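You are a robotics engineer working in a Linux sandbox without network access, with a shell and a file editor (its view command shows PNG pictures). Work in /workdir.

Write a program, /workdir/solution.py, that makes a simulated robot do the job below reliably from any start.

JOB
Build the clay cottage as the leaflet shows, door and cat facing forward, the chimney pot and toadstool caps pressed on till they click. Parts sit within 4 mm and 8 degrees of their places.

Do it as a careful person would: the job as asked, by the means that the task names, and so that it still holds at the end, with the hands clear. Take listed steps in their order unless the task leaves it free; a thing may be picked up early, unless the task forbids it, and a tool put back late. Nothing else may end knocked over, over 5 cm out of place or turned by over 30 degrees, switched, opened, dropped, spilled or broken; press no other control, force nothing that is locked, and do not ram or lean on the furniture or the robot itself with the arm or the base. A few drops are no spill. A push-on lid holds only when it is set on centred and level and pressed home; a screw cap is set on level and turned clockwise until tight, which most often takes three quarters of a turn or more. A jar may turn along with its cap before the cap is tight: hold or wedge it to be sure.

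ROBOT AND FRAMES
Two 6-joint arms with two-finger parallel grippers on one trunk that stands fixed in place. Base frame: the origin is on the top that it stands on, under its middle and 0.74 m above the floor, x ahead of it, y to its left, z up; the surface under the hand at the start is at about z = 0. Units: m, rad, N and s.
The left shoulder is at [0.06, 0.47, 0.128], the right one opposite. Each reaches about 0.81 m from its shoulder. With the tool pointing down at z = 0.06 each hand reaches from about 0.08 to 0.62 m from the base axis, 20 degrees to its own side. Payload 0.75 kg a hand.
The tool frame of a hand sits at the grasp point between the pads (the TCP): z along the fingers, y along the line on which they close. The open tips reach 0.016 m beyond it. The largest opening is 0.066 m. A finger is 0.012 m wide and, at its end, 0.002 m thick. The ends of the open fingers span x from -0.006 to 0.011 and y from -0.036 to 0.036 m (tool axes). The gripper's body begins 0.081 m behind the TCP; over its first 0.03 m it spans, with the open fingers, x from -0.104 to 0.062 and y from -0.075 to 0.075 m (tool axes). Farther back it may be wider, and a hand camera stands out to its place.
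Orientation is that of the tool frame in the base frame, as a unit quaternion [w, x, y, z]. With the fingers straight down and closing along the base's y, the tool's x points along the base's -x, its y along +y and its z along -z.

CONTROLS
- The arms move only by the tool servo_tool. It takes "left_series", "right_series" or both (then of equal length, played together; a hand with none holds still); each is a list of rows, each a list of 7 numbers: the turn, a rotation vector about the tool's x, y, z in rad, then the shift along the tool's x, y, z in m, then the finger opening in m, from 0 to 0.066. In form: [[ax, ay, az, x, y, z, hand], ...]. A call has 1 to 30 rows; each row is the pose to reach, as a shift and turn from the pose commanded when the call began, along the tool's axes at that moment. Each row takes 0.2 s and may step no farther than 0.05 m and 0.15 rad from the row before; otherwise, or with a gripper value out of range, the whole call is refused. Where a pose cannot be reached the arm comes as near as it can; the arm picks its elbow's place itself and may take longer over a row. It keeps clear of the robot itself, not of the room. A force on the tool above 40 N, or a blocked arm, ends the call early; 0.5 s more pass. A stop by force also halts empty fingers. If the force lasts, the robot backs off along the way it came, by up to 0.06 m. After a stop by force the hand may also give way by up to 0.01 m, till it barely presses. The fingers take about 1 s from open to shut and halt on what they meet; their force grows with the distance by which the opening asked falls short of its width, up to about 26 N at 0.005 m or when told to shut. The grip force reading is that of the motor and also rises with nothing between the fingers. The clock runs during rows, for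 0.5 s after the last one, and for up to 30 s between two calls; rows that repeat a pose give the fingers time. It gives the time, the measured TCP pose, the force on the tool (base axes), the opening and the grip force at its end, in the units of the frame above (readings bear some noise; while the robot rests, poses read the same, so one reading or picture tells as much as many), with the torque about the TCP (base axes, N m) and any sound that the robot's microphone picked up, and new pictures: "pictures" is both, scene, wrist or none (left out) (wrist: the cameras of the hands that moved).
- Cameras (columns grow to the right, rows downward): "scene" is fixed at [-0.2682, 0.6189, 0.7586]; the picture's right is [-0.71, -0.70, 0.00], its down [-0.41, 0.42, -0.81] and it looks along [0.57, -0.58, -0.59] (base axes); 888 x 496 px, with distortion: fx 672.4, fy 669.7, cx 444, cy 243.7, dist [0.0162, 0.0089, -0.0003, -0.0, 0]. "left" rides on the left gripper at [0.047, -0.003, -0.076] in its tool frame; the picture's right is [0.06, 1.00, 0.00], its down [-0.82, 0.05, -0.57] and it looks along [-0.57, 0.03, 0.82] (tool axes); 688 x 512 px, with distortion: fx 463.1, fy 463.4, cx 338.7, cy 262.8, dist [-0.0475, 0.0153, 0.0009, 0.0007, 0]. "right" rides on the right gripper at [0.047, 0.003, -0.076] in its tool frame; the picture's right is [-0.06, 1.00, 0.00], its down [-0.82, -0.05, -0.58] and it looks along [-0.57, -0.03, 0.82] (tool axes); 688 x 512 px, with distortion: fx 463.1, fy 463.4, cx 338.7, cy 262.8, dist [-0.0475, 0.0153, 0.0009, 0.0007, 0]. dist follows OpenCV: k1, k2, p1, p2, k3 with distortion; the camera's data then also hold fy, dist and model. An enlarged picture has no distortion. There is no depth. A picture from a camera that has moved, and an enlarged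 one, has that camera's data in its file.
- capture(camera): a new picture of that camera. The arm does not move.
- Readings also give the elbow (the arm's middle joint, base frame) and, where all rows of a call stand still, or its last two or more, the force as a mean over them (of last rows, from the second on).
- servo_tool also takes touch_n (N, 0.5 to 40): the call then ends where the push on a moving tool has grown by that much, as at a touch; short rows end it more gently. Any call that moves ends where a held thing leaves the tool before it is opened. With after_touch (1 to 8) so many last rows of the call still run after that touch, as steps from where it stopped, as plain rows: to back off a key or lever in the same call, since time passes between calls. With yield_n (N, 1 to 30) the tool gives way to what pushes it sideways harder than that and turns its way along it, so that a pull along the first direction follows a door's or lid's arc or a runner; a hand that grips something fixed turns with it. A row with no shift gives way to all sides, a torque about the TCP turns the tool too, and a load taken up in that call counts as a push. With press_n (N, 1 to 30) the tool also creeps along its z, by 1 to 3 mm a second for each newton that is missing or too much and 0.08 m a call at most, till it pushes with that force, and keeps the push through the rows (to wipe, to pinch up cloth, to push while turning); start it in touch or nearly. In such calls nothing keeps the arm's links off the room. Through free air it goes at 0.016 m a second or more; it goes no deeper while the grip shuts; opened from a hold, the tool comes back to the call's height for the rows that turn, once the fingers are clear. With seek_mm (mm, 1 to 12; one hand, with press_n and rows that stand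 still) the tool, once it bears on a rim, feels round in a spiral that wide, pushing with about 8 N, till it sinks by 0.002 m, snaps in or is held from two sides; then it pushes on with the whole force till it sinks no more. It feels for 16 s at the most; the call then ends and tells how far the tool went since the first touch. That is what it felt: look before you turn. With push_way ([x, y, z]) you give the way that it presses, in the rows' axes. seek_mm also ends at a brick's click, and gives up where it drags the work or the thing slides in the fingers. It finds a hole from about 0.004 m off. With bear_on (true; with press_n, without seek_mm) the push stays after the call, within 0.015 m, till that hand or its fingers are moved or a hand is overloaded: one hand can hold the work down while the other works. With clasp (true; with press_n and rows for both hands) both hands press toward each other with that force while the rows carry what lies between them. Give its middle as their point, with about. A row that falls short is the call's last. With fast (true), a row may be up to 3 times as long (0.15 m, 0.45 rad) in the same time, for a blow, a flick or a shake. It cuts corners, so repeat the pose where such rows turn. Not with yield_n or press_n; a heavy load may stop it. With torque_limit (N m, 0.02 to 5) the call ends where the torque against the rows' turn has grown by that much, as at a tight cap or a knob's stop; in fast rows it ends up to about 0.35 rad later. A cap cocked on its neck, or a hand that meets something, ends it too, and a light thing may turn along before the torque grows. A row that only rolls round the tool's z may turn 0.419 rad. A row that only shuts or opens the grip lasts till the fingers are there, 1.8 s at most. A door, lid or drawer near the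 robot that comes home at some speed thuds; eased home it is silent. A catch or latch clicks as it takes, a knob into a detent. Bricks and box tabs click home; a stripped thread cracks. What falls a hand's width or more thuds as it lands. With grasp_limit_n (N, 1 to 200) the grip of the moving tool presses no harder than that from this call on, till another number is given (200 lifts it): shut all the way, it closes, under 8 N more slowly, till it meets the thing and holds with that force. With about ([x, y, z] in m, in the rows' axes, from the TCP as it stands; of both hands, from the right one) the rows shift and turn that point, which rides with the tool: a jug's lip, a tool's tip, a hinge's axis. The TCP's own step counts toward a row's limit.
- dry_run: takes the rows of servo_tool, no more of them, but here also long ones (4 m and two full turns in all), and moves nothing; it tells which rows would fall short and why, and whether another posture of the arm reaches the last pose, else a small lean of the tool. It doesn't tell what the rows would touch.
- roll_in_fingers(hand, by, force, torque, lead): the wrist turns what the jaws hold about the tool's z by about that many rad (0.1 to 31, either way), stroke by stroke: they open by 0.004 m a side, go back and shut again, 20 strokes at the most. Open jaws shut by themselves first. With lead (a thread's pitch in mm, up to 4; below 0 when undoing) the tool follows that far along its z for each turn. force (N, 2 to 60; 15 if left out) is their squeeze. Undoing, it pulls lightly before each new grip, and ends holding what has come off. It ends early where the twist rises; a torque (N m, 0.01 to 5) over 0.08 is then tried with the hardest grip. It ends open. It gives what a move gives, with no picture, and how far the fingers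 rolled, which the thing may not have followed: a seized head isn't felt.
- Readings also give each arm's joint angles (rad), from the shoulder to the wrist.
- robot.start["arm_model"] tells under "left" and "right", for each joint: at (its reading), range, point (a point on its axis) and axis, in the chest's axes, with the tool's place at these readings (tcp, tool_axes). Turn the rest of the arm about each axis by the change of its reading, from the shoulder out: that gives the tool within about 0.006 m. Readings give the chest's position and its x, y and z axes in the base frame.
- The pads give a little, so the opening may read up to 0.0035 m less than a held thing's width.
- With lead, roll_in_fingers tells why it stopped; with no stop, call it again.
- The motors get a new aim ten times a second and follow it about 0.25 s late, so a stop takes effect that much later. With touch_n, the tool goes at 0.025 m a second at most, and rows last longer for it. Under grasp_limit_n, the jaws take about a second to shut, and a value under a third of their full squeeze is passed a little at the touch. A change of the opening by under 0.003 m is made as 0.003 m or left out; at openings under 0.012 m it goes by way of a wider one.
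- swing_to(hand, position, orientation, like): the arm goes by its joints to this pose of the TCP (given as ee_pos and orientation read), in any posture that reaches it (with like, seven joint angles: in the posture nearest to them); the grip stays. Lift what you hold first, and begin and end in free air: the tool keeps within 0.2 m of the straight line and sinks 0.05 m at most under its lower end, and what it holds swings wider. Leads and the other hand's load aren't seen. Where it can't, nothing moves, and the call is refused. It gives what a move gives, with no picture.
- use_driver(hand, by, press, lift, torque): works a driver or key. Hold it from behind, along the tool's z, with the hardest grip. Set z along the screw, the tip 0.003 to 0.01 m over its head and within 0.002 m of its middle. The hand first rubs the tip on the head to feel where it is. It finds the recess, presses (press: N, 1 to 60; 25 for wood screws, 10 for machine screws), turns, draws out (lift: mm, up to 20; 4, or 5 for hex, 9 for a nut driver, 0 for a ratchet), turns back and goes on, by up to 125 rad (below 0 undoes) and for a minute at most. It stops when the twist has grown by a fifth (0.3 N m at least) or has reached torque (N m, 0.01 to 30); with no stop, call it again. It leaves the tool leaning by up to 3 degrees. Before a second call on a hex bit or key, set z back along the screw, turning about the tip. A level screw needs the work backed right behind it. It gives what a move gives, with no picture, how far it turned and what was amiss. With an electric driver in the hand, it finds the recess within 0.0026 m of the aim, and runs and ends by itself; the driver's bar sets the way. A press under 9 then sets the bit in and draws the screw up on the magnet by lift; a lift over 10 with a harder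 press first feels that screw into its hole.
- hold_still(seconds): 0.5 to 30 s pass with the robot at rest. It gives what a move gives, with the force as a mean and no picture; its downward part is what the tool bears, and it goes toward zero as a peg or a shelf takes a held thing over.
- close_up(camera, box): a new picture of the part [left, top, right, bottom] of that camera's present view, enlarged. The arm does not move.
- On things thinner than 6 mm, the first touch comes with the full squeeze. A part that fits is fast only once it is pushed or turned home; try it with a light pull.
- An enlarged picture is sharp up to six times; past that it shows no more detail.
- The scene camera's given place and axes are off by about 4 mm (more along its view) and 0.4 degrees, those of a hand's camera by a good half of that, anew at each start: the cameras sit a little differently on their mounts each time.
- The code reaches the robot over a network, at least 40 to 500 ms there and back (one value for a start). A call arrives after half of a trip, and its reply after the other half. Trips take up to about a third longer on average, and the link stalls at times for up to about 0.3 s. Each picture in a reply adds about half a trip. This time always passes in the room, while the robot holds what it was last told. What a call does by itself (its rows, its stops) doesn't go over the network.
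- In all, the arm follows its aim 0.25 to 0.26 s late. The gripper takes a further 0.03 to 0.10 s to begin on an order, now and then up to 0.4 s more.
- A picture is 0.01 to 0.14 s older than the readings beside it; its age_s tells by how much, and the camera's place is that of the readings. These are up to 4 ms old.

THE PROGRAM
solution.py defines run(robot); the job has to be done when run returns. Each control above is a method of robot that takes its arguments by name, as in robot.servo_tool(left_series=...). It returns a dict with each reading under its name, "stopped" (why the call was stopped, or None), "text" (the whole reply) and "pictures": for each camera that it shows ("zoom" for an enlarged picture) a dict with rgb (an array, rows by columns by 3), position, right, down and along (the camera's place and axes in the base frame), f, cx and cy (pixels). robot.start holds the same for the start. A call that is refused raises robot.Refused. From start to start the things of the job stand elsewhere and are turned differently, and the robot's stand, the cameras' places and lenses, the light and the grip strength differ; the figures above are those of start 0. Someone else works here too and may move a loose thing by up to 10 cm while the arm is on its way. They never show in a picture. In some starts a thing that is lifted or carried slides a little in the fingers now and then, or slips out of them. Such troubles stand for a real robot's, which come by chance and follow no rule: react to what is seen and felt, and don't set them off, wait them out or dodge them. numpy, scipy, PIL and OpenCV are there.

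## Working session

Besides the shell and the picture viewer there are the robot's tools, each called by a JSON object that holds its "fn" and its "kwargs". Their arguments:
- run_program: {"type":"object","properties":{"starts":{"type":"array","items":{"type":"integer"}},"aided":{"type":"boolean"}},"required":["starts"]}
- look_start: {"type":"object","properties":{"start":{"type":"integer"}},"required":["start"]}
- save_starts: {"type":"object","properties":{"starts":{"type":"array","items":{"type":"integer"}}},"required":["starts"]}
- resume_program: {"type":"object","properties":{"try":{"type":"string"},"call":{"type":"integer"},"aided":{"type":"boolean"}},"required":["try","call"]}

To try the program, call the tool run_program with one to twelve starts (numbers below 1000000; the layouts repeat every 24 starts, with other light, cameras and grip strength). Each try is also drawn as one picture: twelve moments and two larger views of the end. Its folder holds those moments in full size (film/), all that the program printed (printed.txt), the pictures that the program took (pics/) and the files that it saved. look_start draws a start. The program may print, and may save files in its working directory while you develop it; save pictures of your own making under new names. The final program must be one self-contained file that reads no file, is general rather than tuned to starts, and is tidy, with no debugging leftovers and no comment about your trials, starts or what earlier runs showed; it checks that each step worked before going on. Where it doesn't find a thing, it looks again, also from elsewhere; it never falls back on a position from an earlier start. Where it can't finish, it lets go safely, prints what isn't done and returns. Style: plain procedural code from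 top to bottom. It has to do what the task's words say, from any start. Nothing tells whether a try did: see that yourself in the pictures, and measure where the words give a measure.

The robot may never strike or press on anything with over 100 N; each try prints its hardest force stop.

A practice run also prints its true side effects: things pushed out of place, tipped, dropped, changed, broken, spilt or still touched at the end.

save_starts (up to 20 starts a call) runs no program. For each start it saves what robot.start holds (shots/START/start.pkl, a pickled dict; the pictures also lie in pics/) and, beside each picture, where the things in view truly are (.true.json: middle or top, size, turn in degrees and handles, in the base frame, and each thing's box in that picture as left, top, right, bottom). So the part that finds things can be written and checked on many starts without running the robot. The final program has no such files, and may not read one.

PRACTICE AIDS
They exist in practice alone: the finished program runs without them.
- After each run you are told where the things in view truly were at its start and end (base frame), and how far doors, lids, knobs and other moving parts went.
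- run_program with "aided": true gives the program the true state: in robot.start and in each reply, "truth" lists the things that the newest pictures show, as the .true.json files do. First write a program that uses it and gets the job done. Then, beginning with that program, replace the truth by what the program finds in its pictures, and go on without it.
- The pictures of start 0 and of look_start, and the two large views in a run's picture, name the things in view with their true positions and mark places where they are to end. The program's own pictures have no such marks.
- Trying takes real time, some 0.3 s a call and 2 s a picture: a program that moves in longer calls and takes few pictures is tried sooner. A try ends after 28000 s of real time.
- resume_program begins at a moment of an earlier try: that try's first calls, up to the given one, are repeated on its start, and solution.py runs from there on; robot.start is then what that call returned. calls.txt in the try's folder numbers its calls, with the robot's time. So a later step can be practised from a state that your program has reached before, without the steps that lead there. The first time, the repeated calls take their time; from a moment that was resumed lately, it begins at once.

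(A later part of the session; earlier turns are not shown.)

View /workdir/v/m0.png

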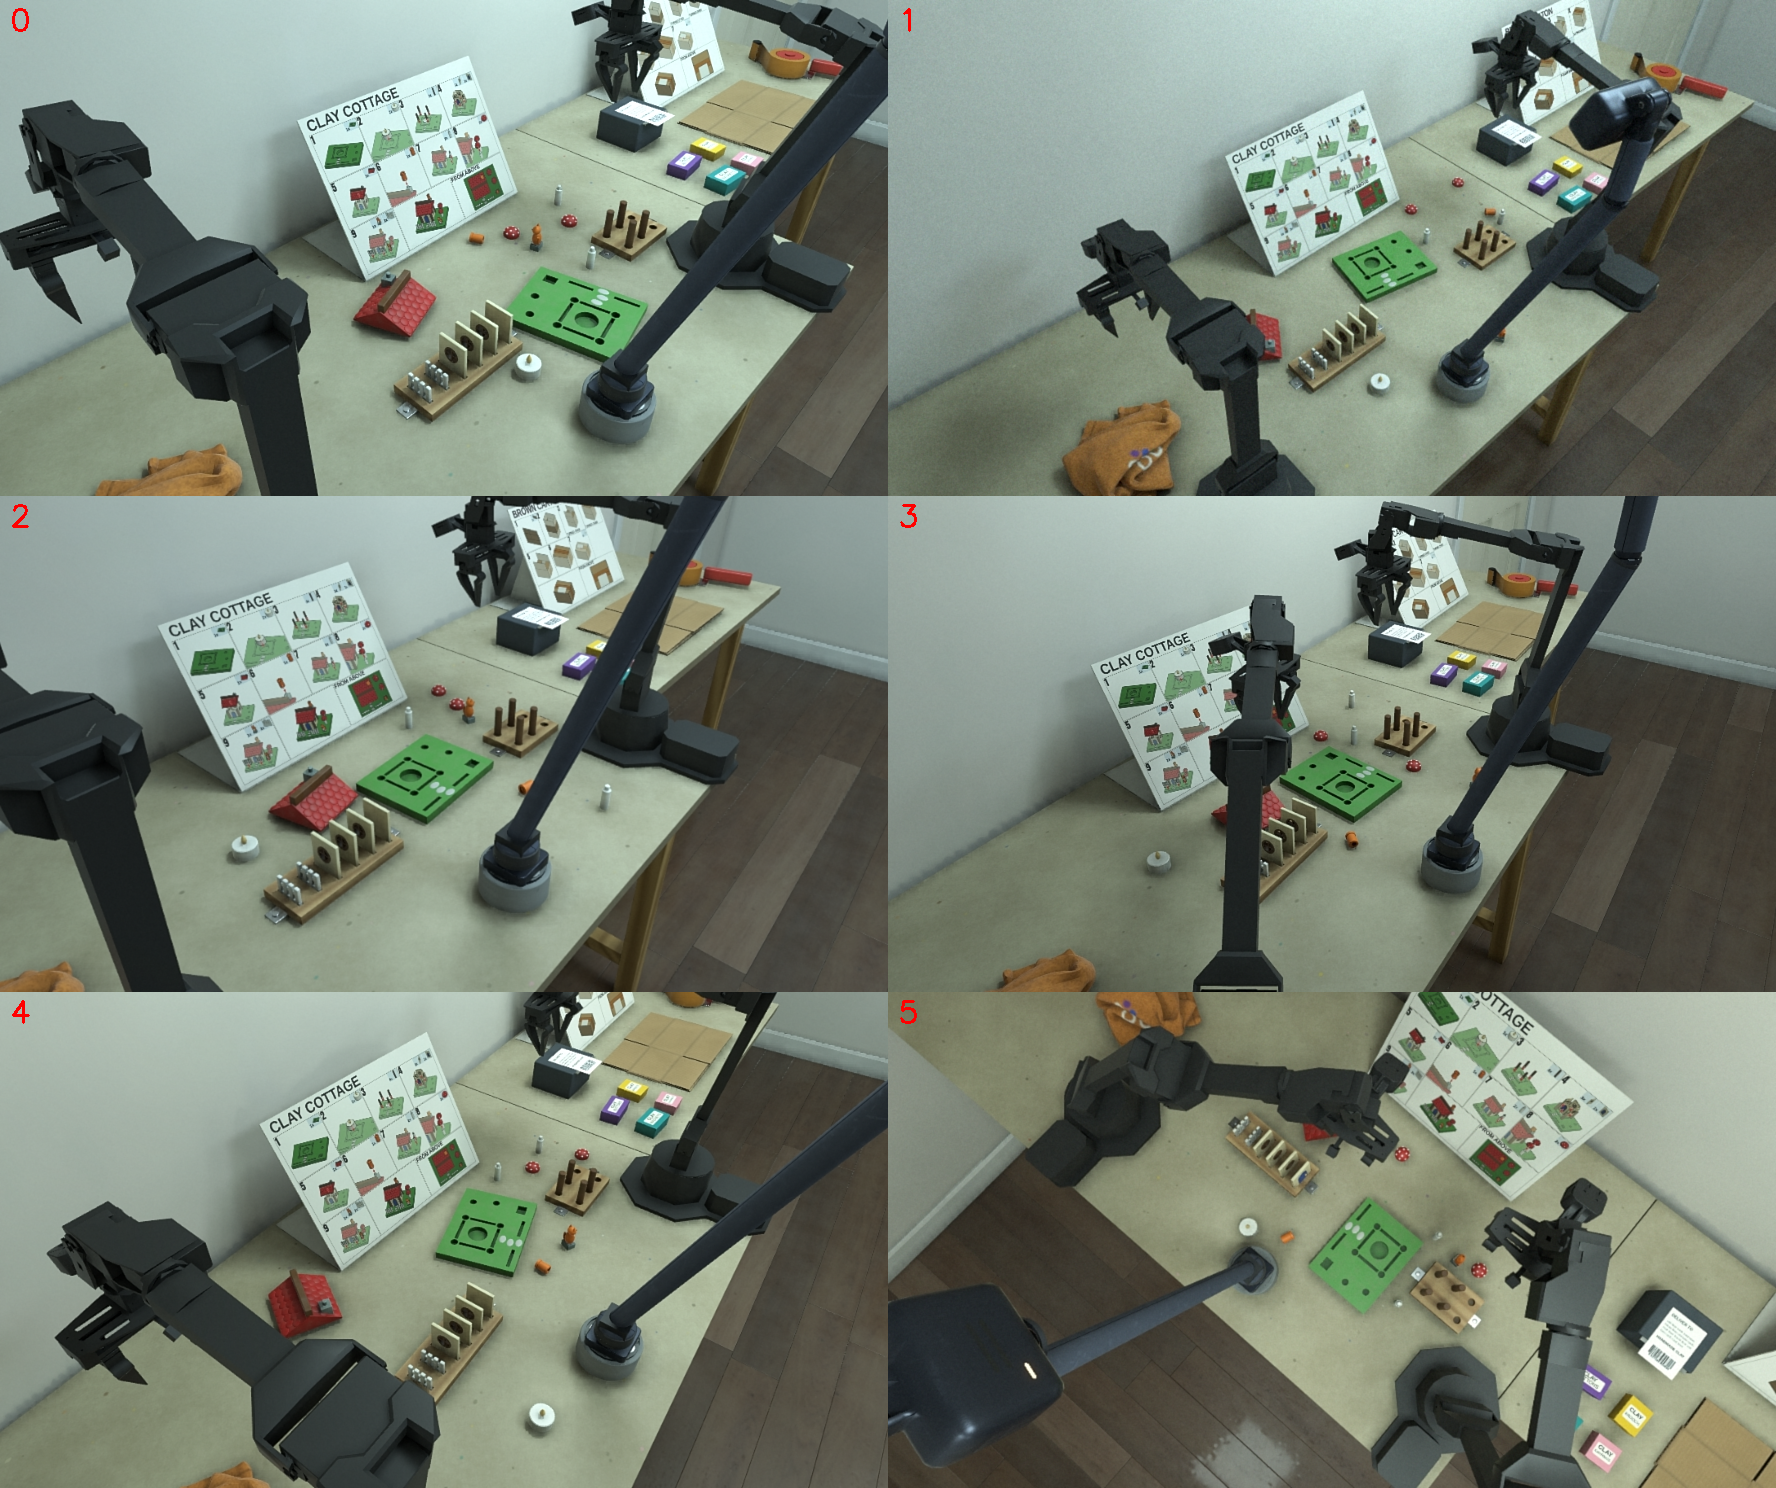

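View /workdir/v/m1.png

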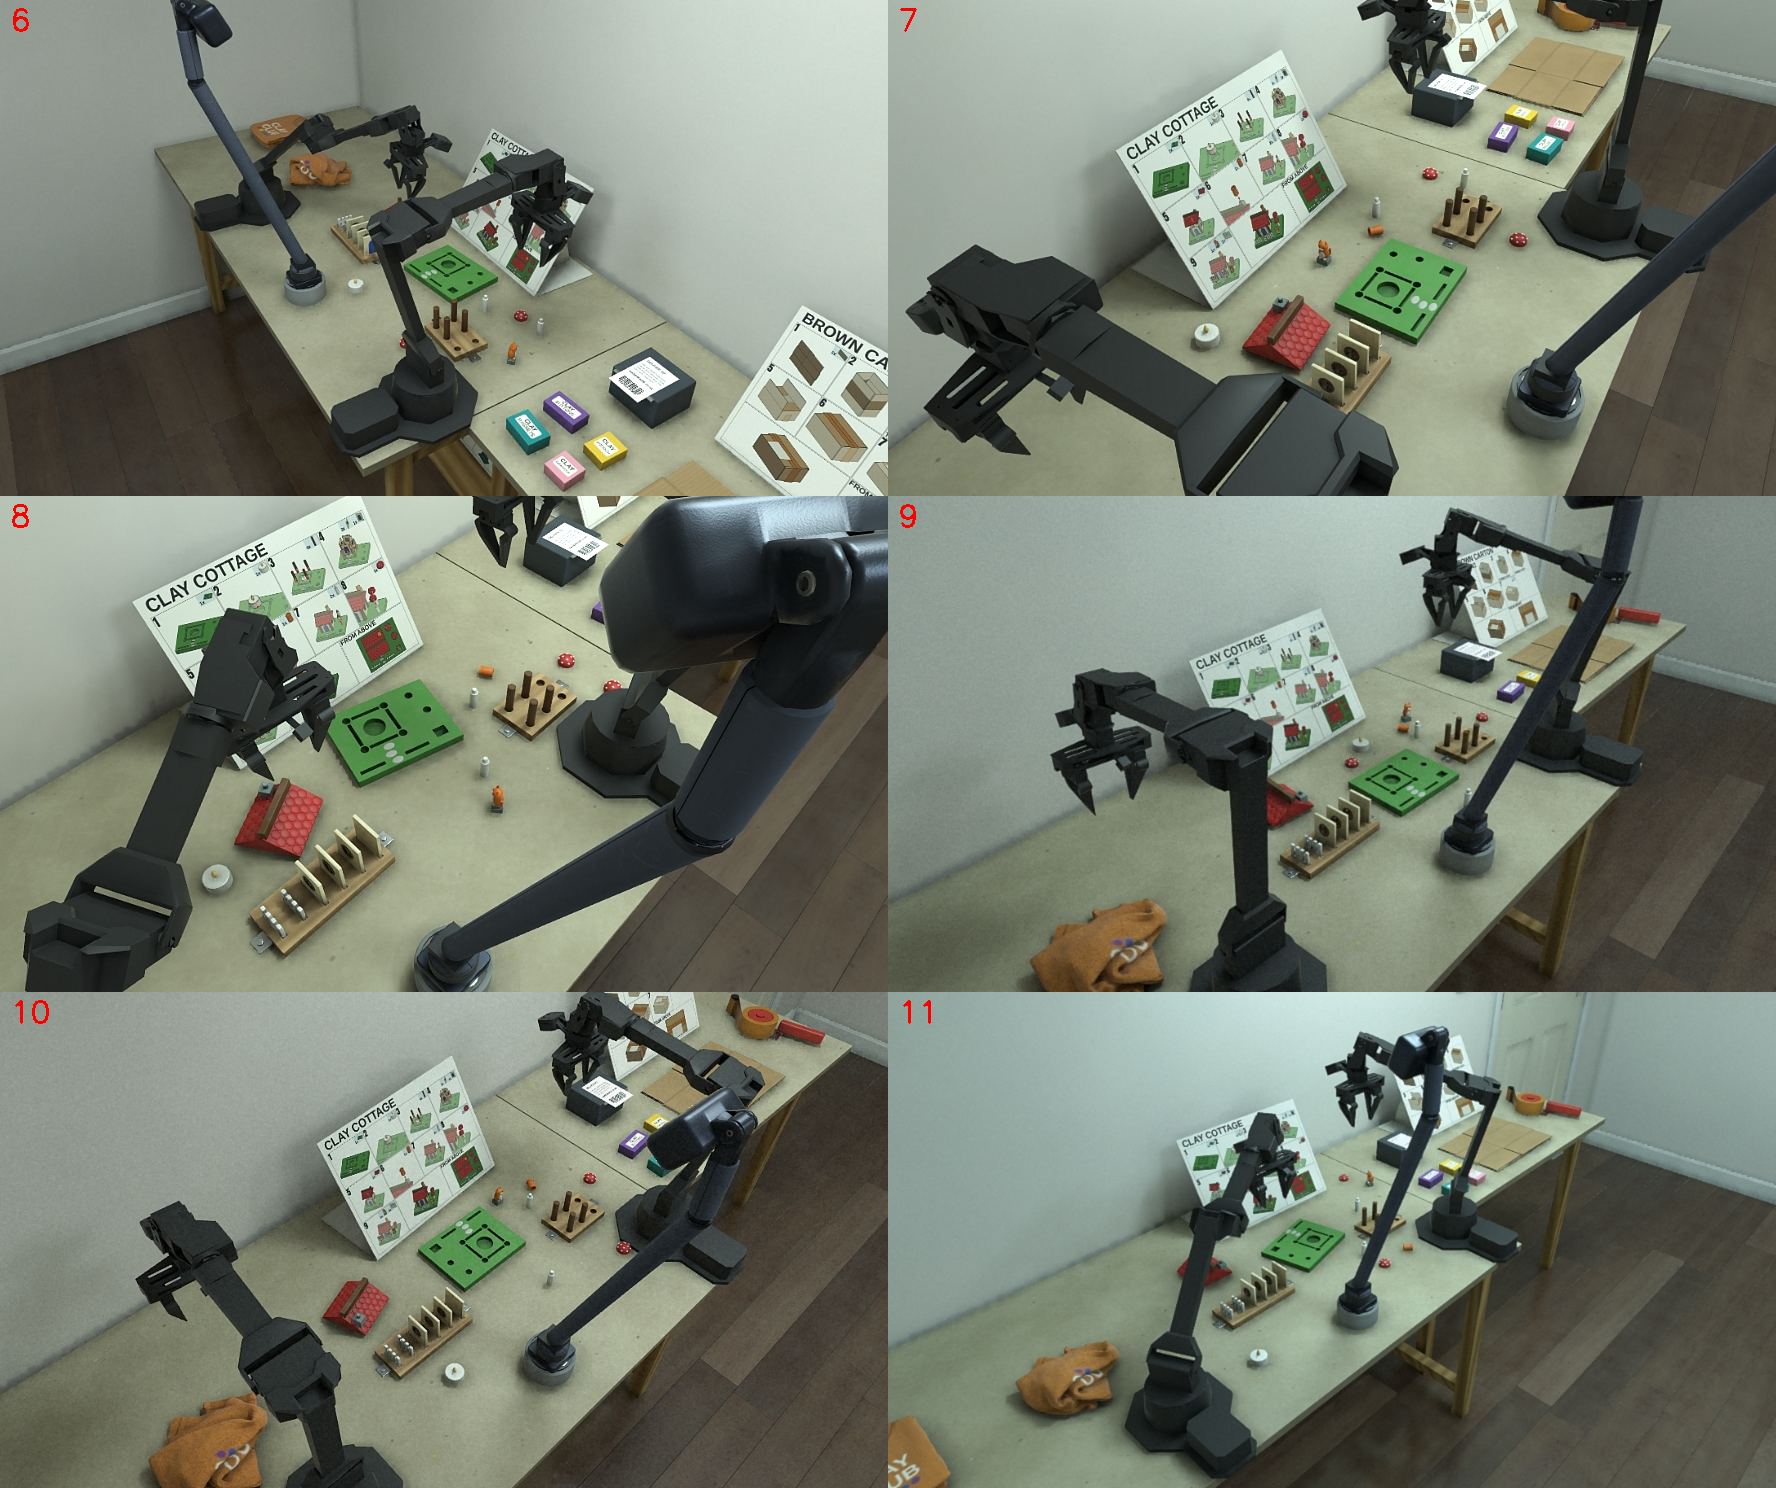

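```bash
cd /workdir; cat > solution.py <<'E'
import numpy as np, cv2
def run(robot):
    n=0
    for box in [[290,50,530,290],[300,100,420,200],[380,60,500,160],[320,170,440,270],[400,130,520,230],[500,255,660,375],[380,290,550,430],[345,260,445,345],[460,175,680,280]]:
        r=robot.close_up(camera='scene',box=box)
        p=r['pictures']['zoom']; print({k:(v if k!='rgb' else v.shape) for k,v in p.items()}, r['text'])
        cv2.imwrite(f'z{n}.png',p['rgb'][:,:,::-1]); n+=1
E
```

```text
(no output)
```

{"fn": "run_program", "kwargs": {"starts": [0]}}

```text
start 0: the program ran to its end; ended at 5 s after 9 calls; force stops 0; side effects: none; picture: runs/004_start0/film.png
truly, at the start (base frame, m): cottage lawn middle [0.162, -0.131, 0.008], turned 13.0 degrees; battery tea light middle [0.14, 0.02, 0.018], turned 72.0 degrees; blue door wall middle [0.215, 0.004, 0.039], turned 0.0 degrees; window wall middle [0.215, 0.039, 0.039], turned 0.0 degrees; window wall middle [0.215, 0.073, 0.039], turned 0.0 degrees; window wall middle [0.215, 0.107, 0.039], turned 0.0 degrees; corner log middle [0.196, -0.346, 0.039], turned -90.0 degrees; corner log middle [0.196, -0.39, 0.039], turned -90.0 degrees; corner log middle [0.244, -0.346, 0.039], turned -90.0 degrees; corner log middle [0.244, -0.39, 0.039], turned -90.0 degrees; cottage roof middle [0.383, 0.071, 0.028], turned -69.0 degrees; toadstool stem middle [0.392, -0.391, 0.023], turned 164.0 degrees; toadstool stem middle [0.221, -0.26, 0.023], turned 39.0 degrees; picket fence middle [0.215, 0.175, 0.024], turned 0.0 degrees; picket fence middle [0.215, 0.141, 0.024], turned 0.0 degrees; cat figure middle [0.329, -0.238, 0.026], turned 105.0 degrees
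truly, at the end (base frame, m): cottage lawn middle [0.162, -0.131, 0.008], turned 13.0 degrees; battery tea light middle [0.14, 0.02, 0.018], turned 72.0 degrees; blue door wall middle [0.215, 0.004, 0.039], turned 0.0 degrees; window wall middle [0.215, 0.039, 0.039], turned 0.0 degrees; window wall middle [0.215, 0.073, 0.039], turned 0.0 degrees; window wall middle [0.215, 0.107, 0.039], turned 0.0 degrees; corner log middle [0.196, -0.346, 0.039], turned -90.0 degrees; corner log middle [0.196, -0.39, 0.039], turned -90.0 degrees; corner log middle [0.244, -0.346, 0.039], turned -90.0 degrees; corner log middle [0.244, -0.39, 0.039], turned -90.0 degrees; cottage roof middle [0.383, 0.071, 0.028], turned -69.0 degrees; toadstool stem middle [0.392, -0.391, 0.023], turned 164.0 degrees; toadstool stem middle [0.221, -0.26, 0.023], turned 39.0 degrees; picket fence middle [0.215, 0.175, 0.024], turned 0.0 degrees; picket fence middle [0.215, 0.141, 0.024], turned 0.0 degrees; cat figure middle [0.329, -0.238, 0.026], turned 105.0 degrees
, 3)} 2.07 times; it has an f, cx and cy of its own
{'position': array([-0.2682,  0.6189,  0.7586]), 'right': array([-0.7121, -0.702 ,  0.    ]), 'down': array([-0.4118,  0.4177, -0.8099]), 'along': array([ 0.5686, -0.5768, -0.5866]), 'f': 3339.2, 'cx': 860.7, 'cy': 715.7, 'age_s': 0.08, 'rgb': (498, 888, 3)} 4.97 times; it has an f, cx and cy of its own
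{'position': array([-0.2682,  0.6189,  0.7586]), 'right': array([-0.7121, -0.702 ,  0.    ]), 'down': array([-0.4118,  0.4177, -0.8099]), 'along': array([ 0.5686, -0.5768, -0.5866]), 'f': 3347.4, 'cx': 463.8, 'cy': 916.5, 'age_s': 0.105, 'rgb': (498, 888, 3)} 4.98 times; it has an f, cx and cy of its own
{'position': array([-0.2682,  0.6189,  0.7586]), 'right': array([-0.7121, -0.702 ,  0.    ]), 'down': array([-0.4118,  0.4177, -0.8099]), 'along': array([ 0.5686, -0.5768, -0.5866]), 'f': 3336.5, 'cx': 761.2, 'cy': 367.1, 'age_s': 0.113, 'rgb': (498, 888, 3)} 4.96 times; it has an f, cx and cy of its own
{'position': array([-0.2682,  0.6189,  0.7586]), 'right': array([-0.7121, -0.702 ,  0.    ]), 'down': array([-0.4118,  0.4177, -0.8099]), 'along': array([ 0.5686, -0.5768, -0.5866]), 'f': 3341.9, 'cx': 364.4, 'cy': 566.7, 'age_s': 0.11, 'rgb': (498, 888, 3)} 4.97 times; it has an f, cx and cy of its own
{'position': array([-0.2682,  0.6189,  0.7586]), 'right': array([-0.7121, -0.702 ,  0.    ]), 'down': array([-0.4118,  0.4177, -0.8099]), 'along': array([ 0.5686, -0.5768, -0.5866]), 'f': 2782.7, 'cx': -118.0, 'cy': -47.1, 'age_s': 0.078, 'rgb': (498, 888, 3)} 4.14 times; it has an f, cx and cy of its own
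{'position': array([-0.2682,  0.6189,  0.7586]), 'right': array([-0.7121, -0.702 ,  0.    ]), 'down': array([-0.4118,  0.4177, -0.8099]), 'along': array([ 0.5686, -0.5768, -0.5866]), 'f': 2387.9, 'cx': 369.3, 'cy': -165.2, 'age_s': 0.096, 'rgb': (498, 888, 3)} 3.55 times; it has an f, cx and cy of its own
{'position': array([-0.2682,  0.6189,  0.7586]), 'right': array([-0.7121, -0.702 ,  0.    ]), 'down': array([-0.4118,  0.4177, -0.8099]), 'along': array([ 0.5686, -0.5768, -0.5866]), 'f': 3930.4, 'cx': 730.3, 'cy': -95.9, 'age_s': 0.074, 'rgb': (498, 888, 3)} 5.85 times; it has an f, cx and cy of its own
{'position': array([-0.2682,  0.6189,  0.7586]), 'right': array([-0.7121, -0.702 ,  0.    ]), 'down': array([-0.4118,  0.4177, -0.8099]), 'along': array([ 0.5686, -0.5768, -0.5866]), 'f': 2719.9, 'cx': -64.8, 'cy': 314.7, 'age_s': 0.118, 'rgb': (498, 888, 3)} 4.05 times; it has an f, cx and cy of its own
```

```bash
cd /workdir; ls runs/004_start0 runs/004_start0/pics; cat runs/004_start0/calls.txt; python3 -c "
import cv2,numpy as np
d='runs/004_start0/'
im=[cv2.imread(d+f'z{i}.png') for i in range(9)]
cv2.imwrite('v/a.png',np.vstack([np.hstack(im[1:3]),np.hstack(im[3:5])]))
cv2.imwrite('v/b.png',np.vstack([np.hstack(im[5:7]),np.hstack(im[7:9])]))
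"
```

```text
runs/004_start0:
calls.txt
film
film.png
pics
printed.txt
solution.py
z0.png
z1.png
z2.png
z3.png
z4.png
z5.png
z6.png
z7.png
z8.png

runs/004_start0/pics:
000_left.json
000_left.png
000_right.json
000_right.png
000_scene.json
000_scene.png
001_zoom.json
001_zoom.png
002_zoom.json
002_zoom.png
003_zoom.json
003_zoom.png
004_zoom.json
004_zoom.png
005_zoom.json
005_zoom.png
006_zoom.json
006_zoom.png
007_zoom.json
007_zoom.png
008_zoom.json
008_zoom.png
009_zoom.json
009_zoom.png
1 0.2 s close_up
2 0.9 s close_up
3 1.4 s close_up
4 2.1 s close_up
5 2.7 s close_up
6 3.2 s close_up
7 3.9 s close_up
8 4.4 s close_up
9 5.0 s close_up
```

View /workdir/v/a.png

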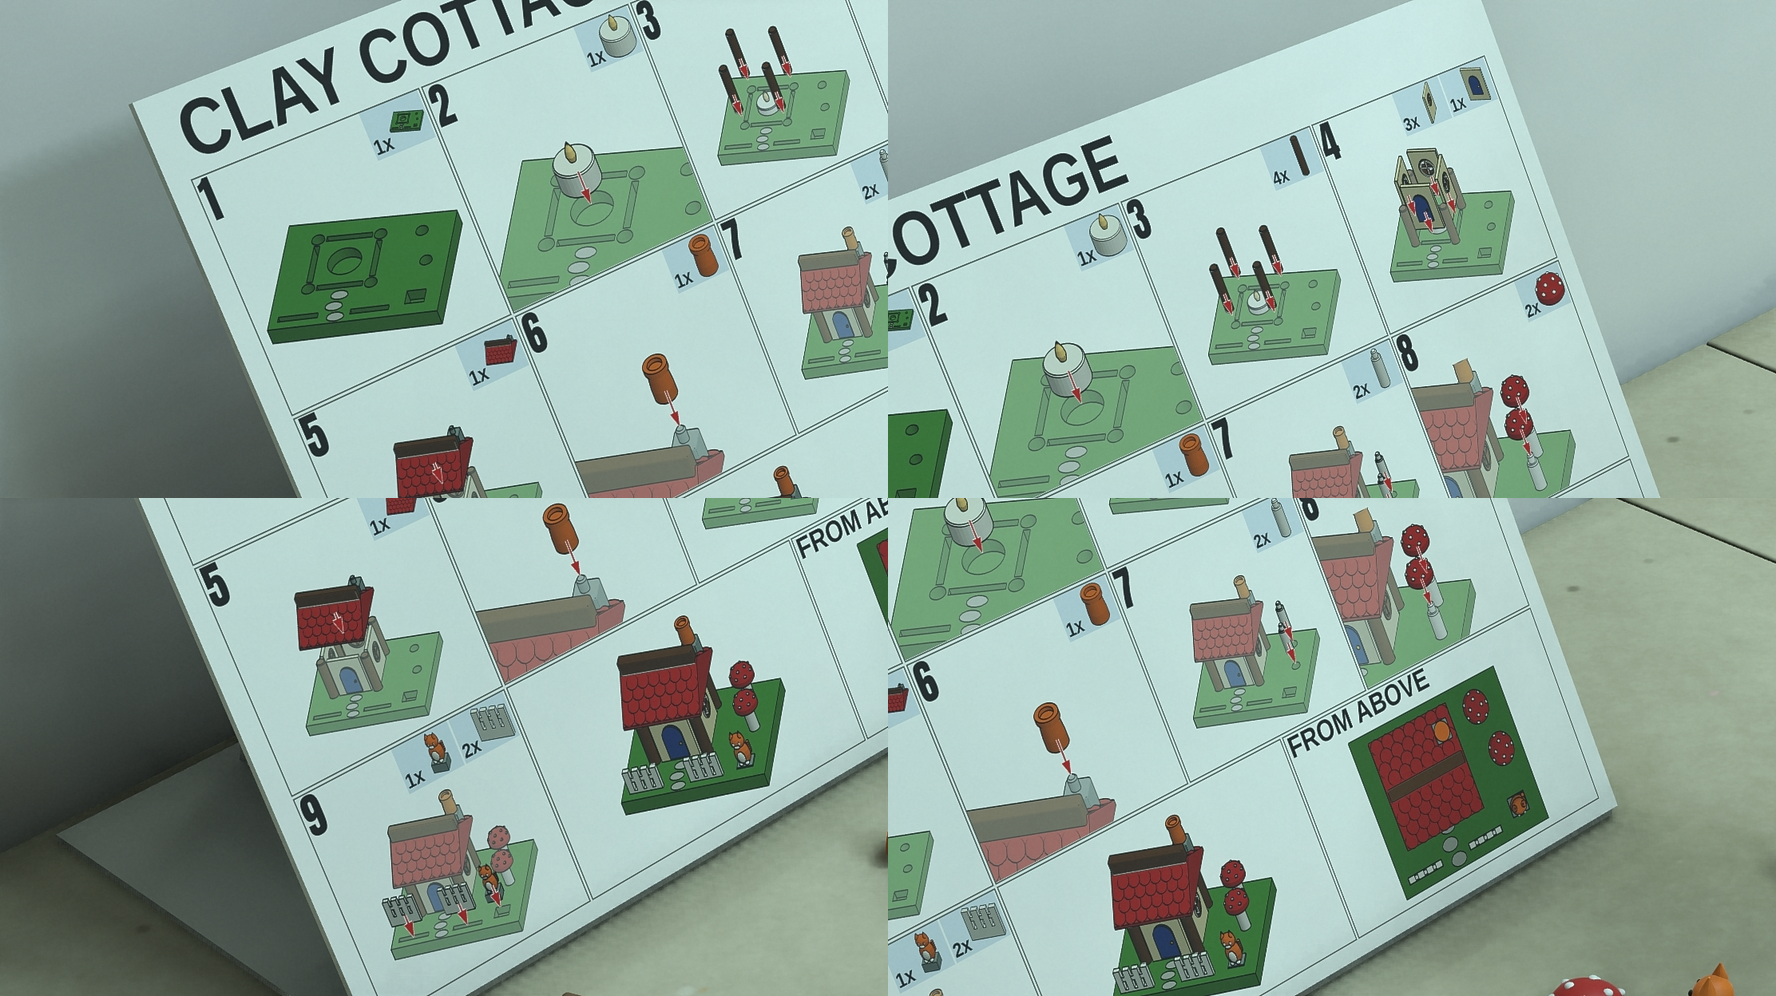

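View /workdir/v/b.png

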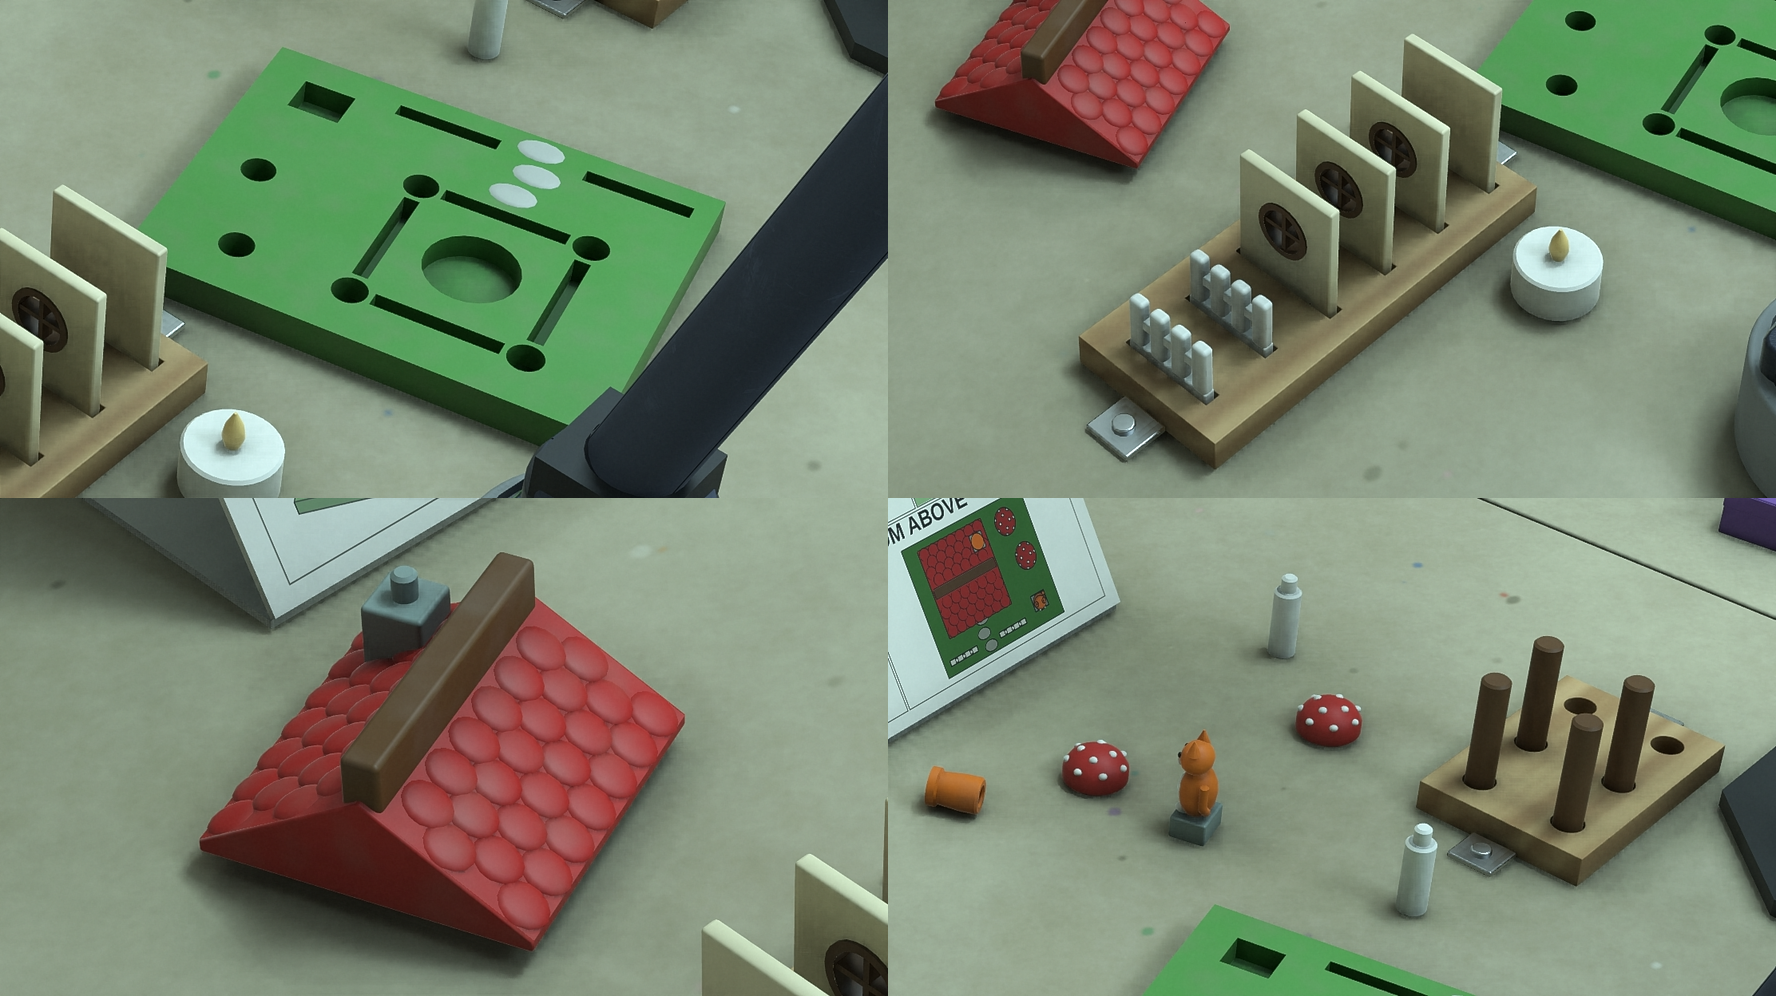

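```bash
cd /workdir; cat > solution.py <<'E'
import numpy as np, cv2, os, sys, pickle, time
from scipy.spatial.transform import Rotation as Ro
def qR(q): return Ro.from_quat([q[1],q[2],q[3],q[0]]).as_matrix()
def run(robot):
    print(os.getcwd(), os.path.exists('/workdir/shots'), os.cpu_count(), sys.version, [a for a in dir(robot) if not a.startswith('_')])
    log=[]
    s=robot.start
    cmd={h:[np.array(s[h+'_ee_pos']),qR(s[h+'_orientation'])] for h in ('left','right')}
    def go(h,p,R,w=0.066,pics='none',**k):
        p0,R0=cmd[h]; p=np.array(p,float)
        dp=R0.T@(p-p0); rv=Ro.from_matrix(R0.T@R).as_rotvec()
        n=int(max(1,np.ceil(np.linalg.norm(dp)/0.03),np.ceil(np.linalg.norm(rv)/0.12)))
        rows=[list(rv*(i+1)/n)+list(dp*(i+1)/n)+[w] for i in range(n)]
        r=robot.servo_tool(**{h+'_series':rows},pictures=pics,**k)
        cmd[h]=[p,R]
        e=np.array(r[h+'_ee_pos'])-p; er=Ro.from_matrix(qR(r[h+'_orientation'])@R.T).as_rotvec()
        print('go',h,p.round(4),'err mm',(e*1000).round(1),'deg',np.degrees(er).round(2),'F',r[h+'_wrist_force'],r['stopped'],r['clock'])
        log.append((h,p,R,r)); return r
    def down(yaw,tilt=0): return Ro.from_euler('z',yaw,degrees=True).as_matrix()@Ro.from_euler('y',-tilt,degrees=True).as_matrix()@np.diag([-1.,1,-1])
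    r=go('right',[0.25,-0.3,0.22],down(45),pics='wrist'); print(r['text'])
    for p,y,t in [([0.18,-0.2,0.2],60,0),([0.17,-0.2,0.12],60,0),([0.17,-0.2,0.12],0,0),([0.17,-0.2,0.12],100,0),([0.16,-0.16,0.12],75,-15),([0.16,-0.16,0.12],75,15),([0.16,-0.13,0.08],103,0),([0.2,-0.05,0.16],70,0),([0.2,0.03,0.14],90,20),([0.215,0.0,0.12],0,0)]:
        go('right',p,down(y,t),pics='wrist')
    p=np.array([0.25,-0.15,0.15]); R=down(60)
    go('right',p,R)
    for ax in range(3):
        for d in [1]*8+[-1]*12:
            p=p.copy(); p[ax]+=d*0.001; go('right',p,R)
    r=robot.hold_still(seconds=3); print(r['text'])
    r=robot.dry_run(right_series=[[0,0,0,-0.5,0,0,0.066]]); print(r)
    pickle.dump(log,open('log.pkl','wb'))
E
```

```text
(no output)
```

{"fn": "run_program", "kwargs": {"starts": [0]}}

```text
start 0: the program ran to its end; ended at 100 s after 74 calls; force stops 0; side effects: none; picture: runs/005_start0/film.png
truly, at the start (base frame, m): cottage lawn middle [0.162, -0.131, 0.008], turned 13.0 degrees; battery tea light middle [0.14, 0.02, 0.018], turned 72.0 degrees; blue door wall middle [0.215, 0.004, 0.039], turned 0.0 degrees; window wall middle [0.215, 0.039, 0.039], turned 0.0 degrees; window wall middle [0.215, 0.073, 0.039], turned 0.0 degrees; window wall middle [0.215, 0.107, 0.039], turned 0.0 degrees; corner log middle [0.196, -0.346, 0.039], turned -90.0 degrees; corner log middle [0.196, -0.39, 0.039], turned -90.0 degrees; corner log middle [0.244, -0.346, 0.039], turned -90.0 degrees; corner log middle [0.244, -0.39, 0.039], turned -90.0 degrees; cottage roof middle [0.383, 0.071, 0.028], turned -69.0 degrees; toadstool stem middle [0.392, -0.391, 0.023], turned 164.0 degrees; toadstool stem middle [0.221, -0.26, 0.023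], turned 39.0 degrees; picket fence middle [0.215, 0.175, 0.024], turned 0.0 degrees; picket fence middle [0.215, 0.141, 0.024], turned 0.0 degrees; cat figure middle [0.329, -0.238, 0.026], turned 105.0 degrees
truly, at the end (base frame, m): cottage lawn middle [0.162, -0.131, 0.008], turned 13.0 degrees; battery tea light middle [0.14, 0.02, 0.018], turned 72.0 degrees; blue door wall middle [0.215, 0.004, 0.039], turned 0.0 degrees; window wall middle [0.215, 0.039, 0.039], turned 0.0 degrees; window wall middle [0.215, 0.073, 0.039], turned 0.0 degrees; window wall middle [0.215, 0.107, 0.039], turned 0.0 degrees; corner log middle [0.196, -0.346, 0.039], turned -90.0 degrees; corner log middle [0.196, -0.39, 0.039], turned -90.0 degrees; corner log middle [0.244, -0.346, 0.039], turned -90.0 degrees; corner log middle [0.244, -0.39, 0.039], turned -90.0 degrees; cottage roof middle [0.383, 0.071, 0.028], turned -69.0 degrees; toadstool stem middle [0.221, -0.26, 0.023], turned 39.0 degrees; picket fence middle [0.215, 0.175, 0.024], turned 0.0 degrees; picket fence middle [0.215, 0.141, 0.024], turned 0.0 degrees; cat figure middle [0.329, -0.238, 0.026], turned 105.0 degrees; chimney pot middle [0.421, -0.173, 0.009], turned -154.0 degrees
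[-0.3 -1.2 -8.7] deg [-1.61  0.26 -0.1 ] F [1.0, 0.6, -4.2] None 82.7
go right [ 0.246 -0.154  0.157] err mm [-0.2 -1.1 -7.3] deg [-1.61  0.26 -0.1 ] F [1.8, 1.7, -2.1] None 83.8
go right [ 0.246 -0.154  0.156] err mm [-0.1 -1.  -6. ] deg [-1.55  0.16 -0.1 ] F [2.1, 2.3, -1.0] None 84.9
go right [ 0.246 -0.154  0.155] err mm [ 0.1 -0.6 -4.8] deg [-1.39  0.12 -0.1 ] F [0.7, 2.7, -0.6] None 86.0
go right [ 0.246 -0.154  0.154] err mm [ 0.5  0.4 -3.8] deg [-1.02 -0.06 -0.1 ] F [2.9, 4.5, 1.6] None 87.1
go right [ 0.246 -0.154  0.153] err mm [ 0.6  0.6 -3.2] deg [-1.02 -0.06 -0.1 ] F [2.6, 4.9, 0.7] None 88.2
go right [ 0.246 -0.154  0.152] err mm [ 0.6  0.6 -2.2] deg [-0.97 -0.16 -0.1 ] F [2.7, 4.1, 0.8] None 89.3
go right [ 0.246 -0.154  0.151] err mm [ 0.8  0.7 -2. ] deg [-0.81 -0.2  -0.1 ] F [1.3, 4.1, 2.7] None 90.4
go right [ 0.246 -0.154  0.15 ] err mm [ 0.9  0.8 -1.6] deg [-0.81 -0.2  -0.1 ] F [1.7, 4.2, 0.7] None 91.5
go right [ 0.246 -0.154  0.149] err mm [ 0.8  0.7 -0.7] deg [-0.81 -0.2  -0.1 ] F [2.1, 4.0, 1.8] None 92.6
go right [ 0.246 -0.154  0.148] err mm [ 0.8  0.8 -0.8] deg [-0.65 -0.24 -0.1 ] F [2.2, 3.3, 1.7] None 93.7
go right [ 0.246 -0.154  0.147] err mm [0.7 0.8 0.1] deg [-0.65 -0.24 -0.1 ] F [0.8, 2.0, 1.3] None 94.7
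go right [ 0.246 -0.154  0.146] err mm [0.9 1.2 0.3] deg [-0.44 -0.39 -0.1 ] F [1.2, 2.1, 1.5] None 95.8
clock: 99.7
left_ee_pos: [0.3965, 0.4692, 0.2716]
left_orientation: [-0.009, 0.0, 1.0, 0.0]
left_wrist_force: [0.9, -0.1, 0.5]
left_mean force: [0.12, -0.06, -0.09]
left_moment: [0.01, -0.02, 0.0]
left_grip_width: 0.0659
left_gripper_force: 0.1
left_joint angles: [0.002, -0.056, 0.0, 1.491, 0.0, 1.726, 0.002]
left_elbow: [0.103, 0.4699, 0.4309]
right_ee_pos: [0.2468, -0.1532, 0.1459]
right_orientation: [0.0, -0.499, 0.866, -0.005]
right_wrist_force: [0.5, 0.7, 1.0]
right_mean force: [0.63, 1.29, 1.23]
right_moment: [-0.07, 0.05, 0.01]
right_grip_width: 0.0659
right_gripper_force: 0.0
right_joint angles: [1.044, 0.066, 0.0, 1.768, -0.01, 1.314, -0.002]
right_elbow: [0.1, -0.4021, 0.423]
chest position: [-0.0001, 0.0, 0.128]
chest axes: [[1.0, 0.0, 0.0], [0.0, 1.0, 0.0], [0.0, 0.0, 1.0]]
{'stopped': None, 'text': 'right hand would fall short: row 1 (row 1: the arm is stretched; short by 0.303 m and 0.0 rad; no clear posture reaches the last pose from here)', 'right hand would fall short': 'row 1 (row 1: the arm is stretched; short by 0.303 m and 0.0 rad; no clear posture reaches the last pose from here)', 'pictures': {}}
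```

```bash
cd /workdir; head -78 runs/005_start0/printed.txt | cut -c1-250 | grep -v '^left' | sed 's/go right //'; python3 -c "
import cv2,numpy as np,glob
f=sorted(glob.glob('runs/005_start0/pics/*right.png'))[1:]
im=[cv2.imread(x) for x in f]; print(len(im))
im=[cv2.resize(i,None,fx=.7,fy=.7,interpolation=cv2.INTER_AREA) for i in im]
while len(im)%4: im.append(im[0]*0)
cv2.imwrite('v/a.png',np.vstack([np.hstack(im[i:i+4]) for i in range(0,len(im),4)]))
"
```

```text
/workdir/runs/005_start0 True 2 3.13.15 (main, Aug  5 2026, 12:25:43) [GCC 15.3.0] ['Refused', 'start']
[ 0.25 -0.3   0.22] err mm [ 1.1 -1.8  2.7] deg [ 0.22 -0.53 -0.44] F [-0.2, -0.9, 3.3] None 2.1
clock: 2.1
right_ee_pos: [0.2511, -0.3018, 0.2227]
right_orientation: [0.005, -0.379, 0.925, 0.0]
right_wrist_force: [-0.2, -0.9, 3.3]
right_moment: [-0.1, 0.1, -0.01]
right_grip_width: 0.0659
right_gripper_force: 0.1
right_joint angles: [0.724, -0.349, 0.0, 1.946, -0.003, 1.536, -0.056]
right_elbow: [0.0249, -0.5011, 0.4301]
right joints allow a turn about the tool's z of: [2.967, -2.967]
chest position: [-0.0001, 0.0, 0.128]
chest axes: [[1.0, 0.0, 0.0], [0.0, 1.0, 0.0], [0.0, 0.0, 1.0]]
[ 0.18 -0.2   0.2 ] err mm [-0.3 -3.7 -1.9] deg [-0.85 -0.36 -0.25] F [-1.6, -3.8, -1.2] None 4.2
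[ 0.17 -0.2   0.12] err mm [2.5 0.7 5.8] deg [ 0.09 -0.61  0.  ] F [0.7, 0.1, 2.7] None 5.9
[ 0.17 -0.2   0.12] err mm [ 1.6 -0.7  0. ] deg [-0.23 -0.46  0.23] F [-0.1, -0.2, -0.1] None 8.8
[ 0.17 -0.2   0.12] err mm [ 1.  -0.6 -0.2] deg [-0.37 -0.44 -0.02] F [-0.8, -1.5, -0.8] None 13.0
[ 0.16 -0.16  0.12] err mm [ 2.2 -3.4 -1.2] deg [-0.25 -0.67  0.34] F [-0.6, -5.4, -1.5] None 15.1
[ 0.16 -0.16  0.12] err mm [ 1.4 -0.8 -2.3] deg [-1.05 -0.45  0.17] F [1.5, 5.5, 0.4] None 17.1
[ 0.16 -0.13  0.08] err mm [ 1.9 -3.7 -1.5] deg [-0.61 -0.4  -0.66] F [-0.5, -5.0, -1.3] None 19.2
[ 0.2  -0.05  0.16] err mm [-4.1 -3.7 -3.5] deg [-0.5  -0.49  0.37] F [-2.2, -5.3, -1.9] None 21.3
[0.2  0.03 0.14] err mm [ 1.7 -0.7  0.2] deg [-0.38 -0.72 -0.13] F [0.9, 1.4, 2.7] None 23.4
[0.215 0.    0.12 ] err mm [ 0.8 -1.9 -2.6] deg [-0.8  -0.57  0.34] F [-2.7, -7.6, -0.8] None 27.2
[ 0.25 -0.15  0.15] err mm [ 0.5  2.  -4.9] deg [-1.02 -0.06 -0.25] F [3.3, 5.9, 1.1] None 30.1
[ 0.251 -0.15   0.15 ] err mm [-0.6  1.5 -5.3] deg [-1.18 -0.02 -0.1 ] F [2.4, 5.0, 0.5] None 31.2
[ 0.252 -0.15   0.15 ] err mm [-0.2  0.5 -5.1] deg [-1.18 -0.02 -0.1 ] F [0.9, 3.2, -1.0] None 32.3
[ 0.253 -0.15   0.15 ] err mm [-0.8  0.2 -5. ] deg [-1.18 -0.02 -0.1 ] F [1.8, 2.5, 0.3] None 33.4
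[ 0.254 -0.15   0.15 ] err mm [-0.9 -0.7 -4.9] deg [-1.18 -0.02 -0.1 ] F [0.1, 0.5, -0.5] None 34.5
[ 0.255 -0.15   0.15 ] err mm [-0.9 -1.1 -4.8] deg [-1.02 -0.06 -0.1 ] F [-2.1, -1.2, -2.1] None 35.5
[ 0.256 -0.15   0.15 ] err mm [-0.9 -1.5 -4.7] deg [-1.02 -0.06 -0.1 ] F [0.2, 0.8, -0.8] None 36.6
[ 0.257 -0.15   0.15 ] err mm [-0.4 -2.2 -4.5] deg [-1.02 -0.06 -0.1 ] F [-1.0, -1.6, -0.9] None 37.7
[ 0.258 -0.15   0.15 ] err mm [-1.2 -1.9 -4.1] deg [-1.02 -0.06 -0.1 ] F [-2.3, -3.9, -2.0] None 38.8
[ 0.257 -0.15   0.15 ] err mm [ 0.1 -2.1 -3.9] deg [-1.02 -0.06 -0.1 ] F [-1.0, -3.0, -2.4] None 39.9
[ 0.256 -0.15   0.15 ] err mm [ 1.2 -1.9 -3.7] deg [-0.97 -0.16 -0.1 ] F [-1.1, -1.8, -1.4] None 41.0
[ 0.255 -0.15   0.15 ] err mm [ 2.2 -1.8 -3.6] deg [-0.97 -0.16 -0.1 ] F [0.2, -0.4, -1.2] None 42.1
[ 0.254 -0.15   0.15 ] err mm [ 1.8 -1.  -3.5] deg [-0.97 -0.16 -0.1 ] F [1.1, 1.2, -0.7] None 43.2
[ 0.253 -0.15   0.15 ] err mm [ 2.6 -0.9 -3.4] deg [-0.97 -0.16 -0.1 ] F [0.7, 1.7, -0.7] None 44.3
[ 0.252 -0.15   0.15 ] err mm [ 3.4 -0.8 -3.4] deg [-0.97 -0.16 -0.1 ] F [1.8, 2.1, 0.5] None 45.4
[ 0.251 -0.15   0.15 ] err mm [ 4.1 -0.5 -3.6] deg [-0.97 -0.16 -0.1 ] F [2.3, 3.5, 1.9] None 46.5
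[ 0.25 -0.15  0.15] err mm [ 3.2  0.4 -3.5] deg [-0.97 -0.16 -0.1 ] F [2.5, 4.0, -0.8] None 47.6
[ 0.249 -0.15   0.15 ] err mm [ 3.   0.3 -4.5] deg [-1.02 -0.06 -0.1 ] F [3.3, 5.0, 0.1] None 48.7
[ 0.248 -0.15   0.15 ] err mm [ 2.3 -0.5 -5.9] deg [-1.34  0.02 -0.1 ] F [4.4, 6.6, 0.3] None 49.8
[ 0.247 -0.15   0.15 ] err mm [ 2.6  0.1 -5.7] deg [-1.18 -0.02  0.  ] F [3.2, 5.5, 0.6] None 50.9
[ 0.246 -0.15   0.15 ] err mm [ 3.   0.3 -5.5] deg [-1.18 -0.02  0.  ] F [3.1, 5.6, -0.7] None 52.0
[ 0.246 -0.149  0.15 ] err mm [ 2.2 -0.4 -5.1] deg [-1.18 -0.02  0.  ] F [2.6, 3.5, -0.9] None 53.1
[ 0.246 -0.148  0.15 ] err mm [ 2.  -1.3 -5. ] deg [-1.18 -0.02  0.  ] F [1.3, 0.7, -1.6] None 54.1
[ 0.246 -0.147  0.15 ] err mm [ 1.1 -1.7 -5.1] deg [-1.18 -0.02  0.  ] F [-0.3, -1.8, -2.4] None 55.2
[ 0.246 -0.146  0.15 ] err mm [ 1.1 -2.5 -4.8] deg [-1.02 -0.06  0.  ] F [-0.6, -1.4, -2.9] None 56.3
[ 0.246 -0.145  0.15 ] err mm [ 1.2 -3.4 -4.6] deg [-1.02 -0.06  0.  ] F [-0.6, -1.1, -1.1] None 57.4
[ 0.246 -0.144  0.15 ] err mm [ 1.5 -2.4 -2.1] deg [-0.75 -0.3  -0.1 ] F [-1.3, -4.2, -1.6] None 58.5
[ 0.246 -0.143  0.15 ] err mm [ 1.5 -3.1 -1.8] deg [-0.75 -0.3  -0.1 ] F [-2.0, -3.9, -2.2] None 59.7
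[ 0.246 -0.142  0.15 ] err mm [ 1.2 -3.  -1.5] deg [-0.65 -0.24 -0.1 ] F [-3.1, -4.0, -1.9] None 60.8
[ 0.246 -0.143  0.15 ] err mm [ 0.6 -1.6 -1.4] deg [-0.75 -0.3  -0.1 ] F [-1.8, -4.2, -1.8] None 61.9
[ 0.246 -0.144  0.15 ] err mm [ 0.6 -0.5 -1.3] deg [-0.75 -0.3  -0.1 ] F [-0.3, 0.4, 0.6] None 63.0
[ 0.246 -0.145  0.15 ] err mm [ 0.7  0.5 -1.3] deg [-0.75 -0.3  -0.1 ] F [0.8, -0.9, -0.1] None 64.1
[ 0.246 -0.146  0.15 ] err mm [ 1.6  0.8 -1.3] deg [-0.75 -0.3  -0.1 ] F [2.6, 3.1, 1.5] None 65.2
[ 0.246 -0.147  0.15 ] err mm [ 1.6  1.6 -1.4] deg [-0.75 -0.3  -0.1 ] F [0.7, 4.2, 2.0] None 66.3
[ 0.246 -0.148  0.15 ] err mm [ 1.5  2.5 -1.5] deg [-0.75 -0.3  -0.1 ] F [1.2, 2.8, 1.1] None 67.4
[ 0.246 -0.149  0.15 ] err mm [ 2.4  2.6 -1.9] deg [-0.75 -0.3  -0.1 ] F [2.4, 3.9, 2.4] None 68.5
[ 0.246 -0.15   0.15 ] err mm [ 1.7  2.3 -3.8] deg [-1.02 -0.06 -0.1 ] F [2.2, 4.9, 1.5] None 69.5
[ 0.246 -0.151  0.15 ] err mm [ 1.   1.1 -5.4] deg [-1.24  0.08 -0.1 ] F [2.9, 6.2, 0.9] None 70.7
[ 0.246 -0.152  0.15 ] err mm [ 1.3  0.5 -4.5] deg [-1.18 -0.02 -0.1 ] F [3.9, 6.1, 0.9] None 71.7
[ 0.246 -0.153  0.15 ] err mm [ 0.4  0.4 -4.9] deg [-1.24  0.08 -0.1 ] F [3.2, 6.0, 1.4] None 72.8
[ 0.246 -0.154  0.15 ] err mm [ 0.   0.5 -5. ] deg [-1.24  0.08 -0.1 ] F [3.0, 6.1, 1.5] None 73.9
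[ 0.246 -0.154  0.151] err mm [ 0.   0.4 -6.1] deg [-1.24  0.08 -0.1 ] F [3.8, 6.7, 1.1] None 75.0
[ 0.246 -0.154  0.152] err mm [ 0.2  0.  -7. ] deg [-1.24  0.08 -0.1 ] F [1.8, 2.9, -2.0] None 76.1
[ 0.246 -0.154  0.153] err mm [-0.1 -0.6 -7.3] deg [-1.34  0.02 -0.1 ] F [-0.2, 0.5, -2.9] None 77.2
[ 0.246 -0.154  0.154] err mm [-0.3 -1.  -7.8] deg [-1.39  0.12 -0.1 ] F [-0.3, -0.3, -3.3] None 78.3
[ 0.246 -0.154  0.155] err mm [ 0.  -0.9 -8.3] deg [-1.55  0.16 -0.1 ] F [0.3, -0.3, -2.9] None 79.4
11
```

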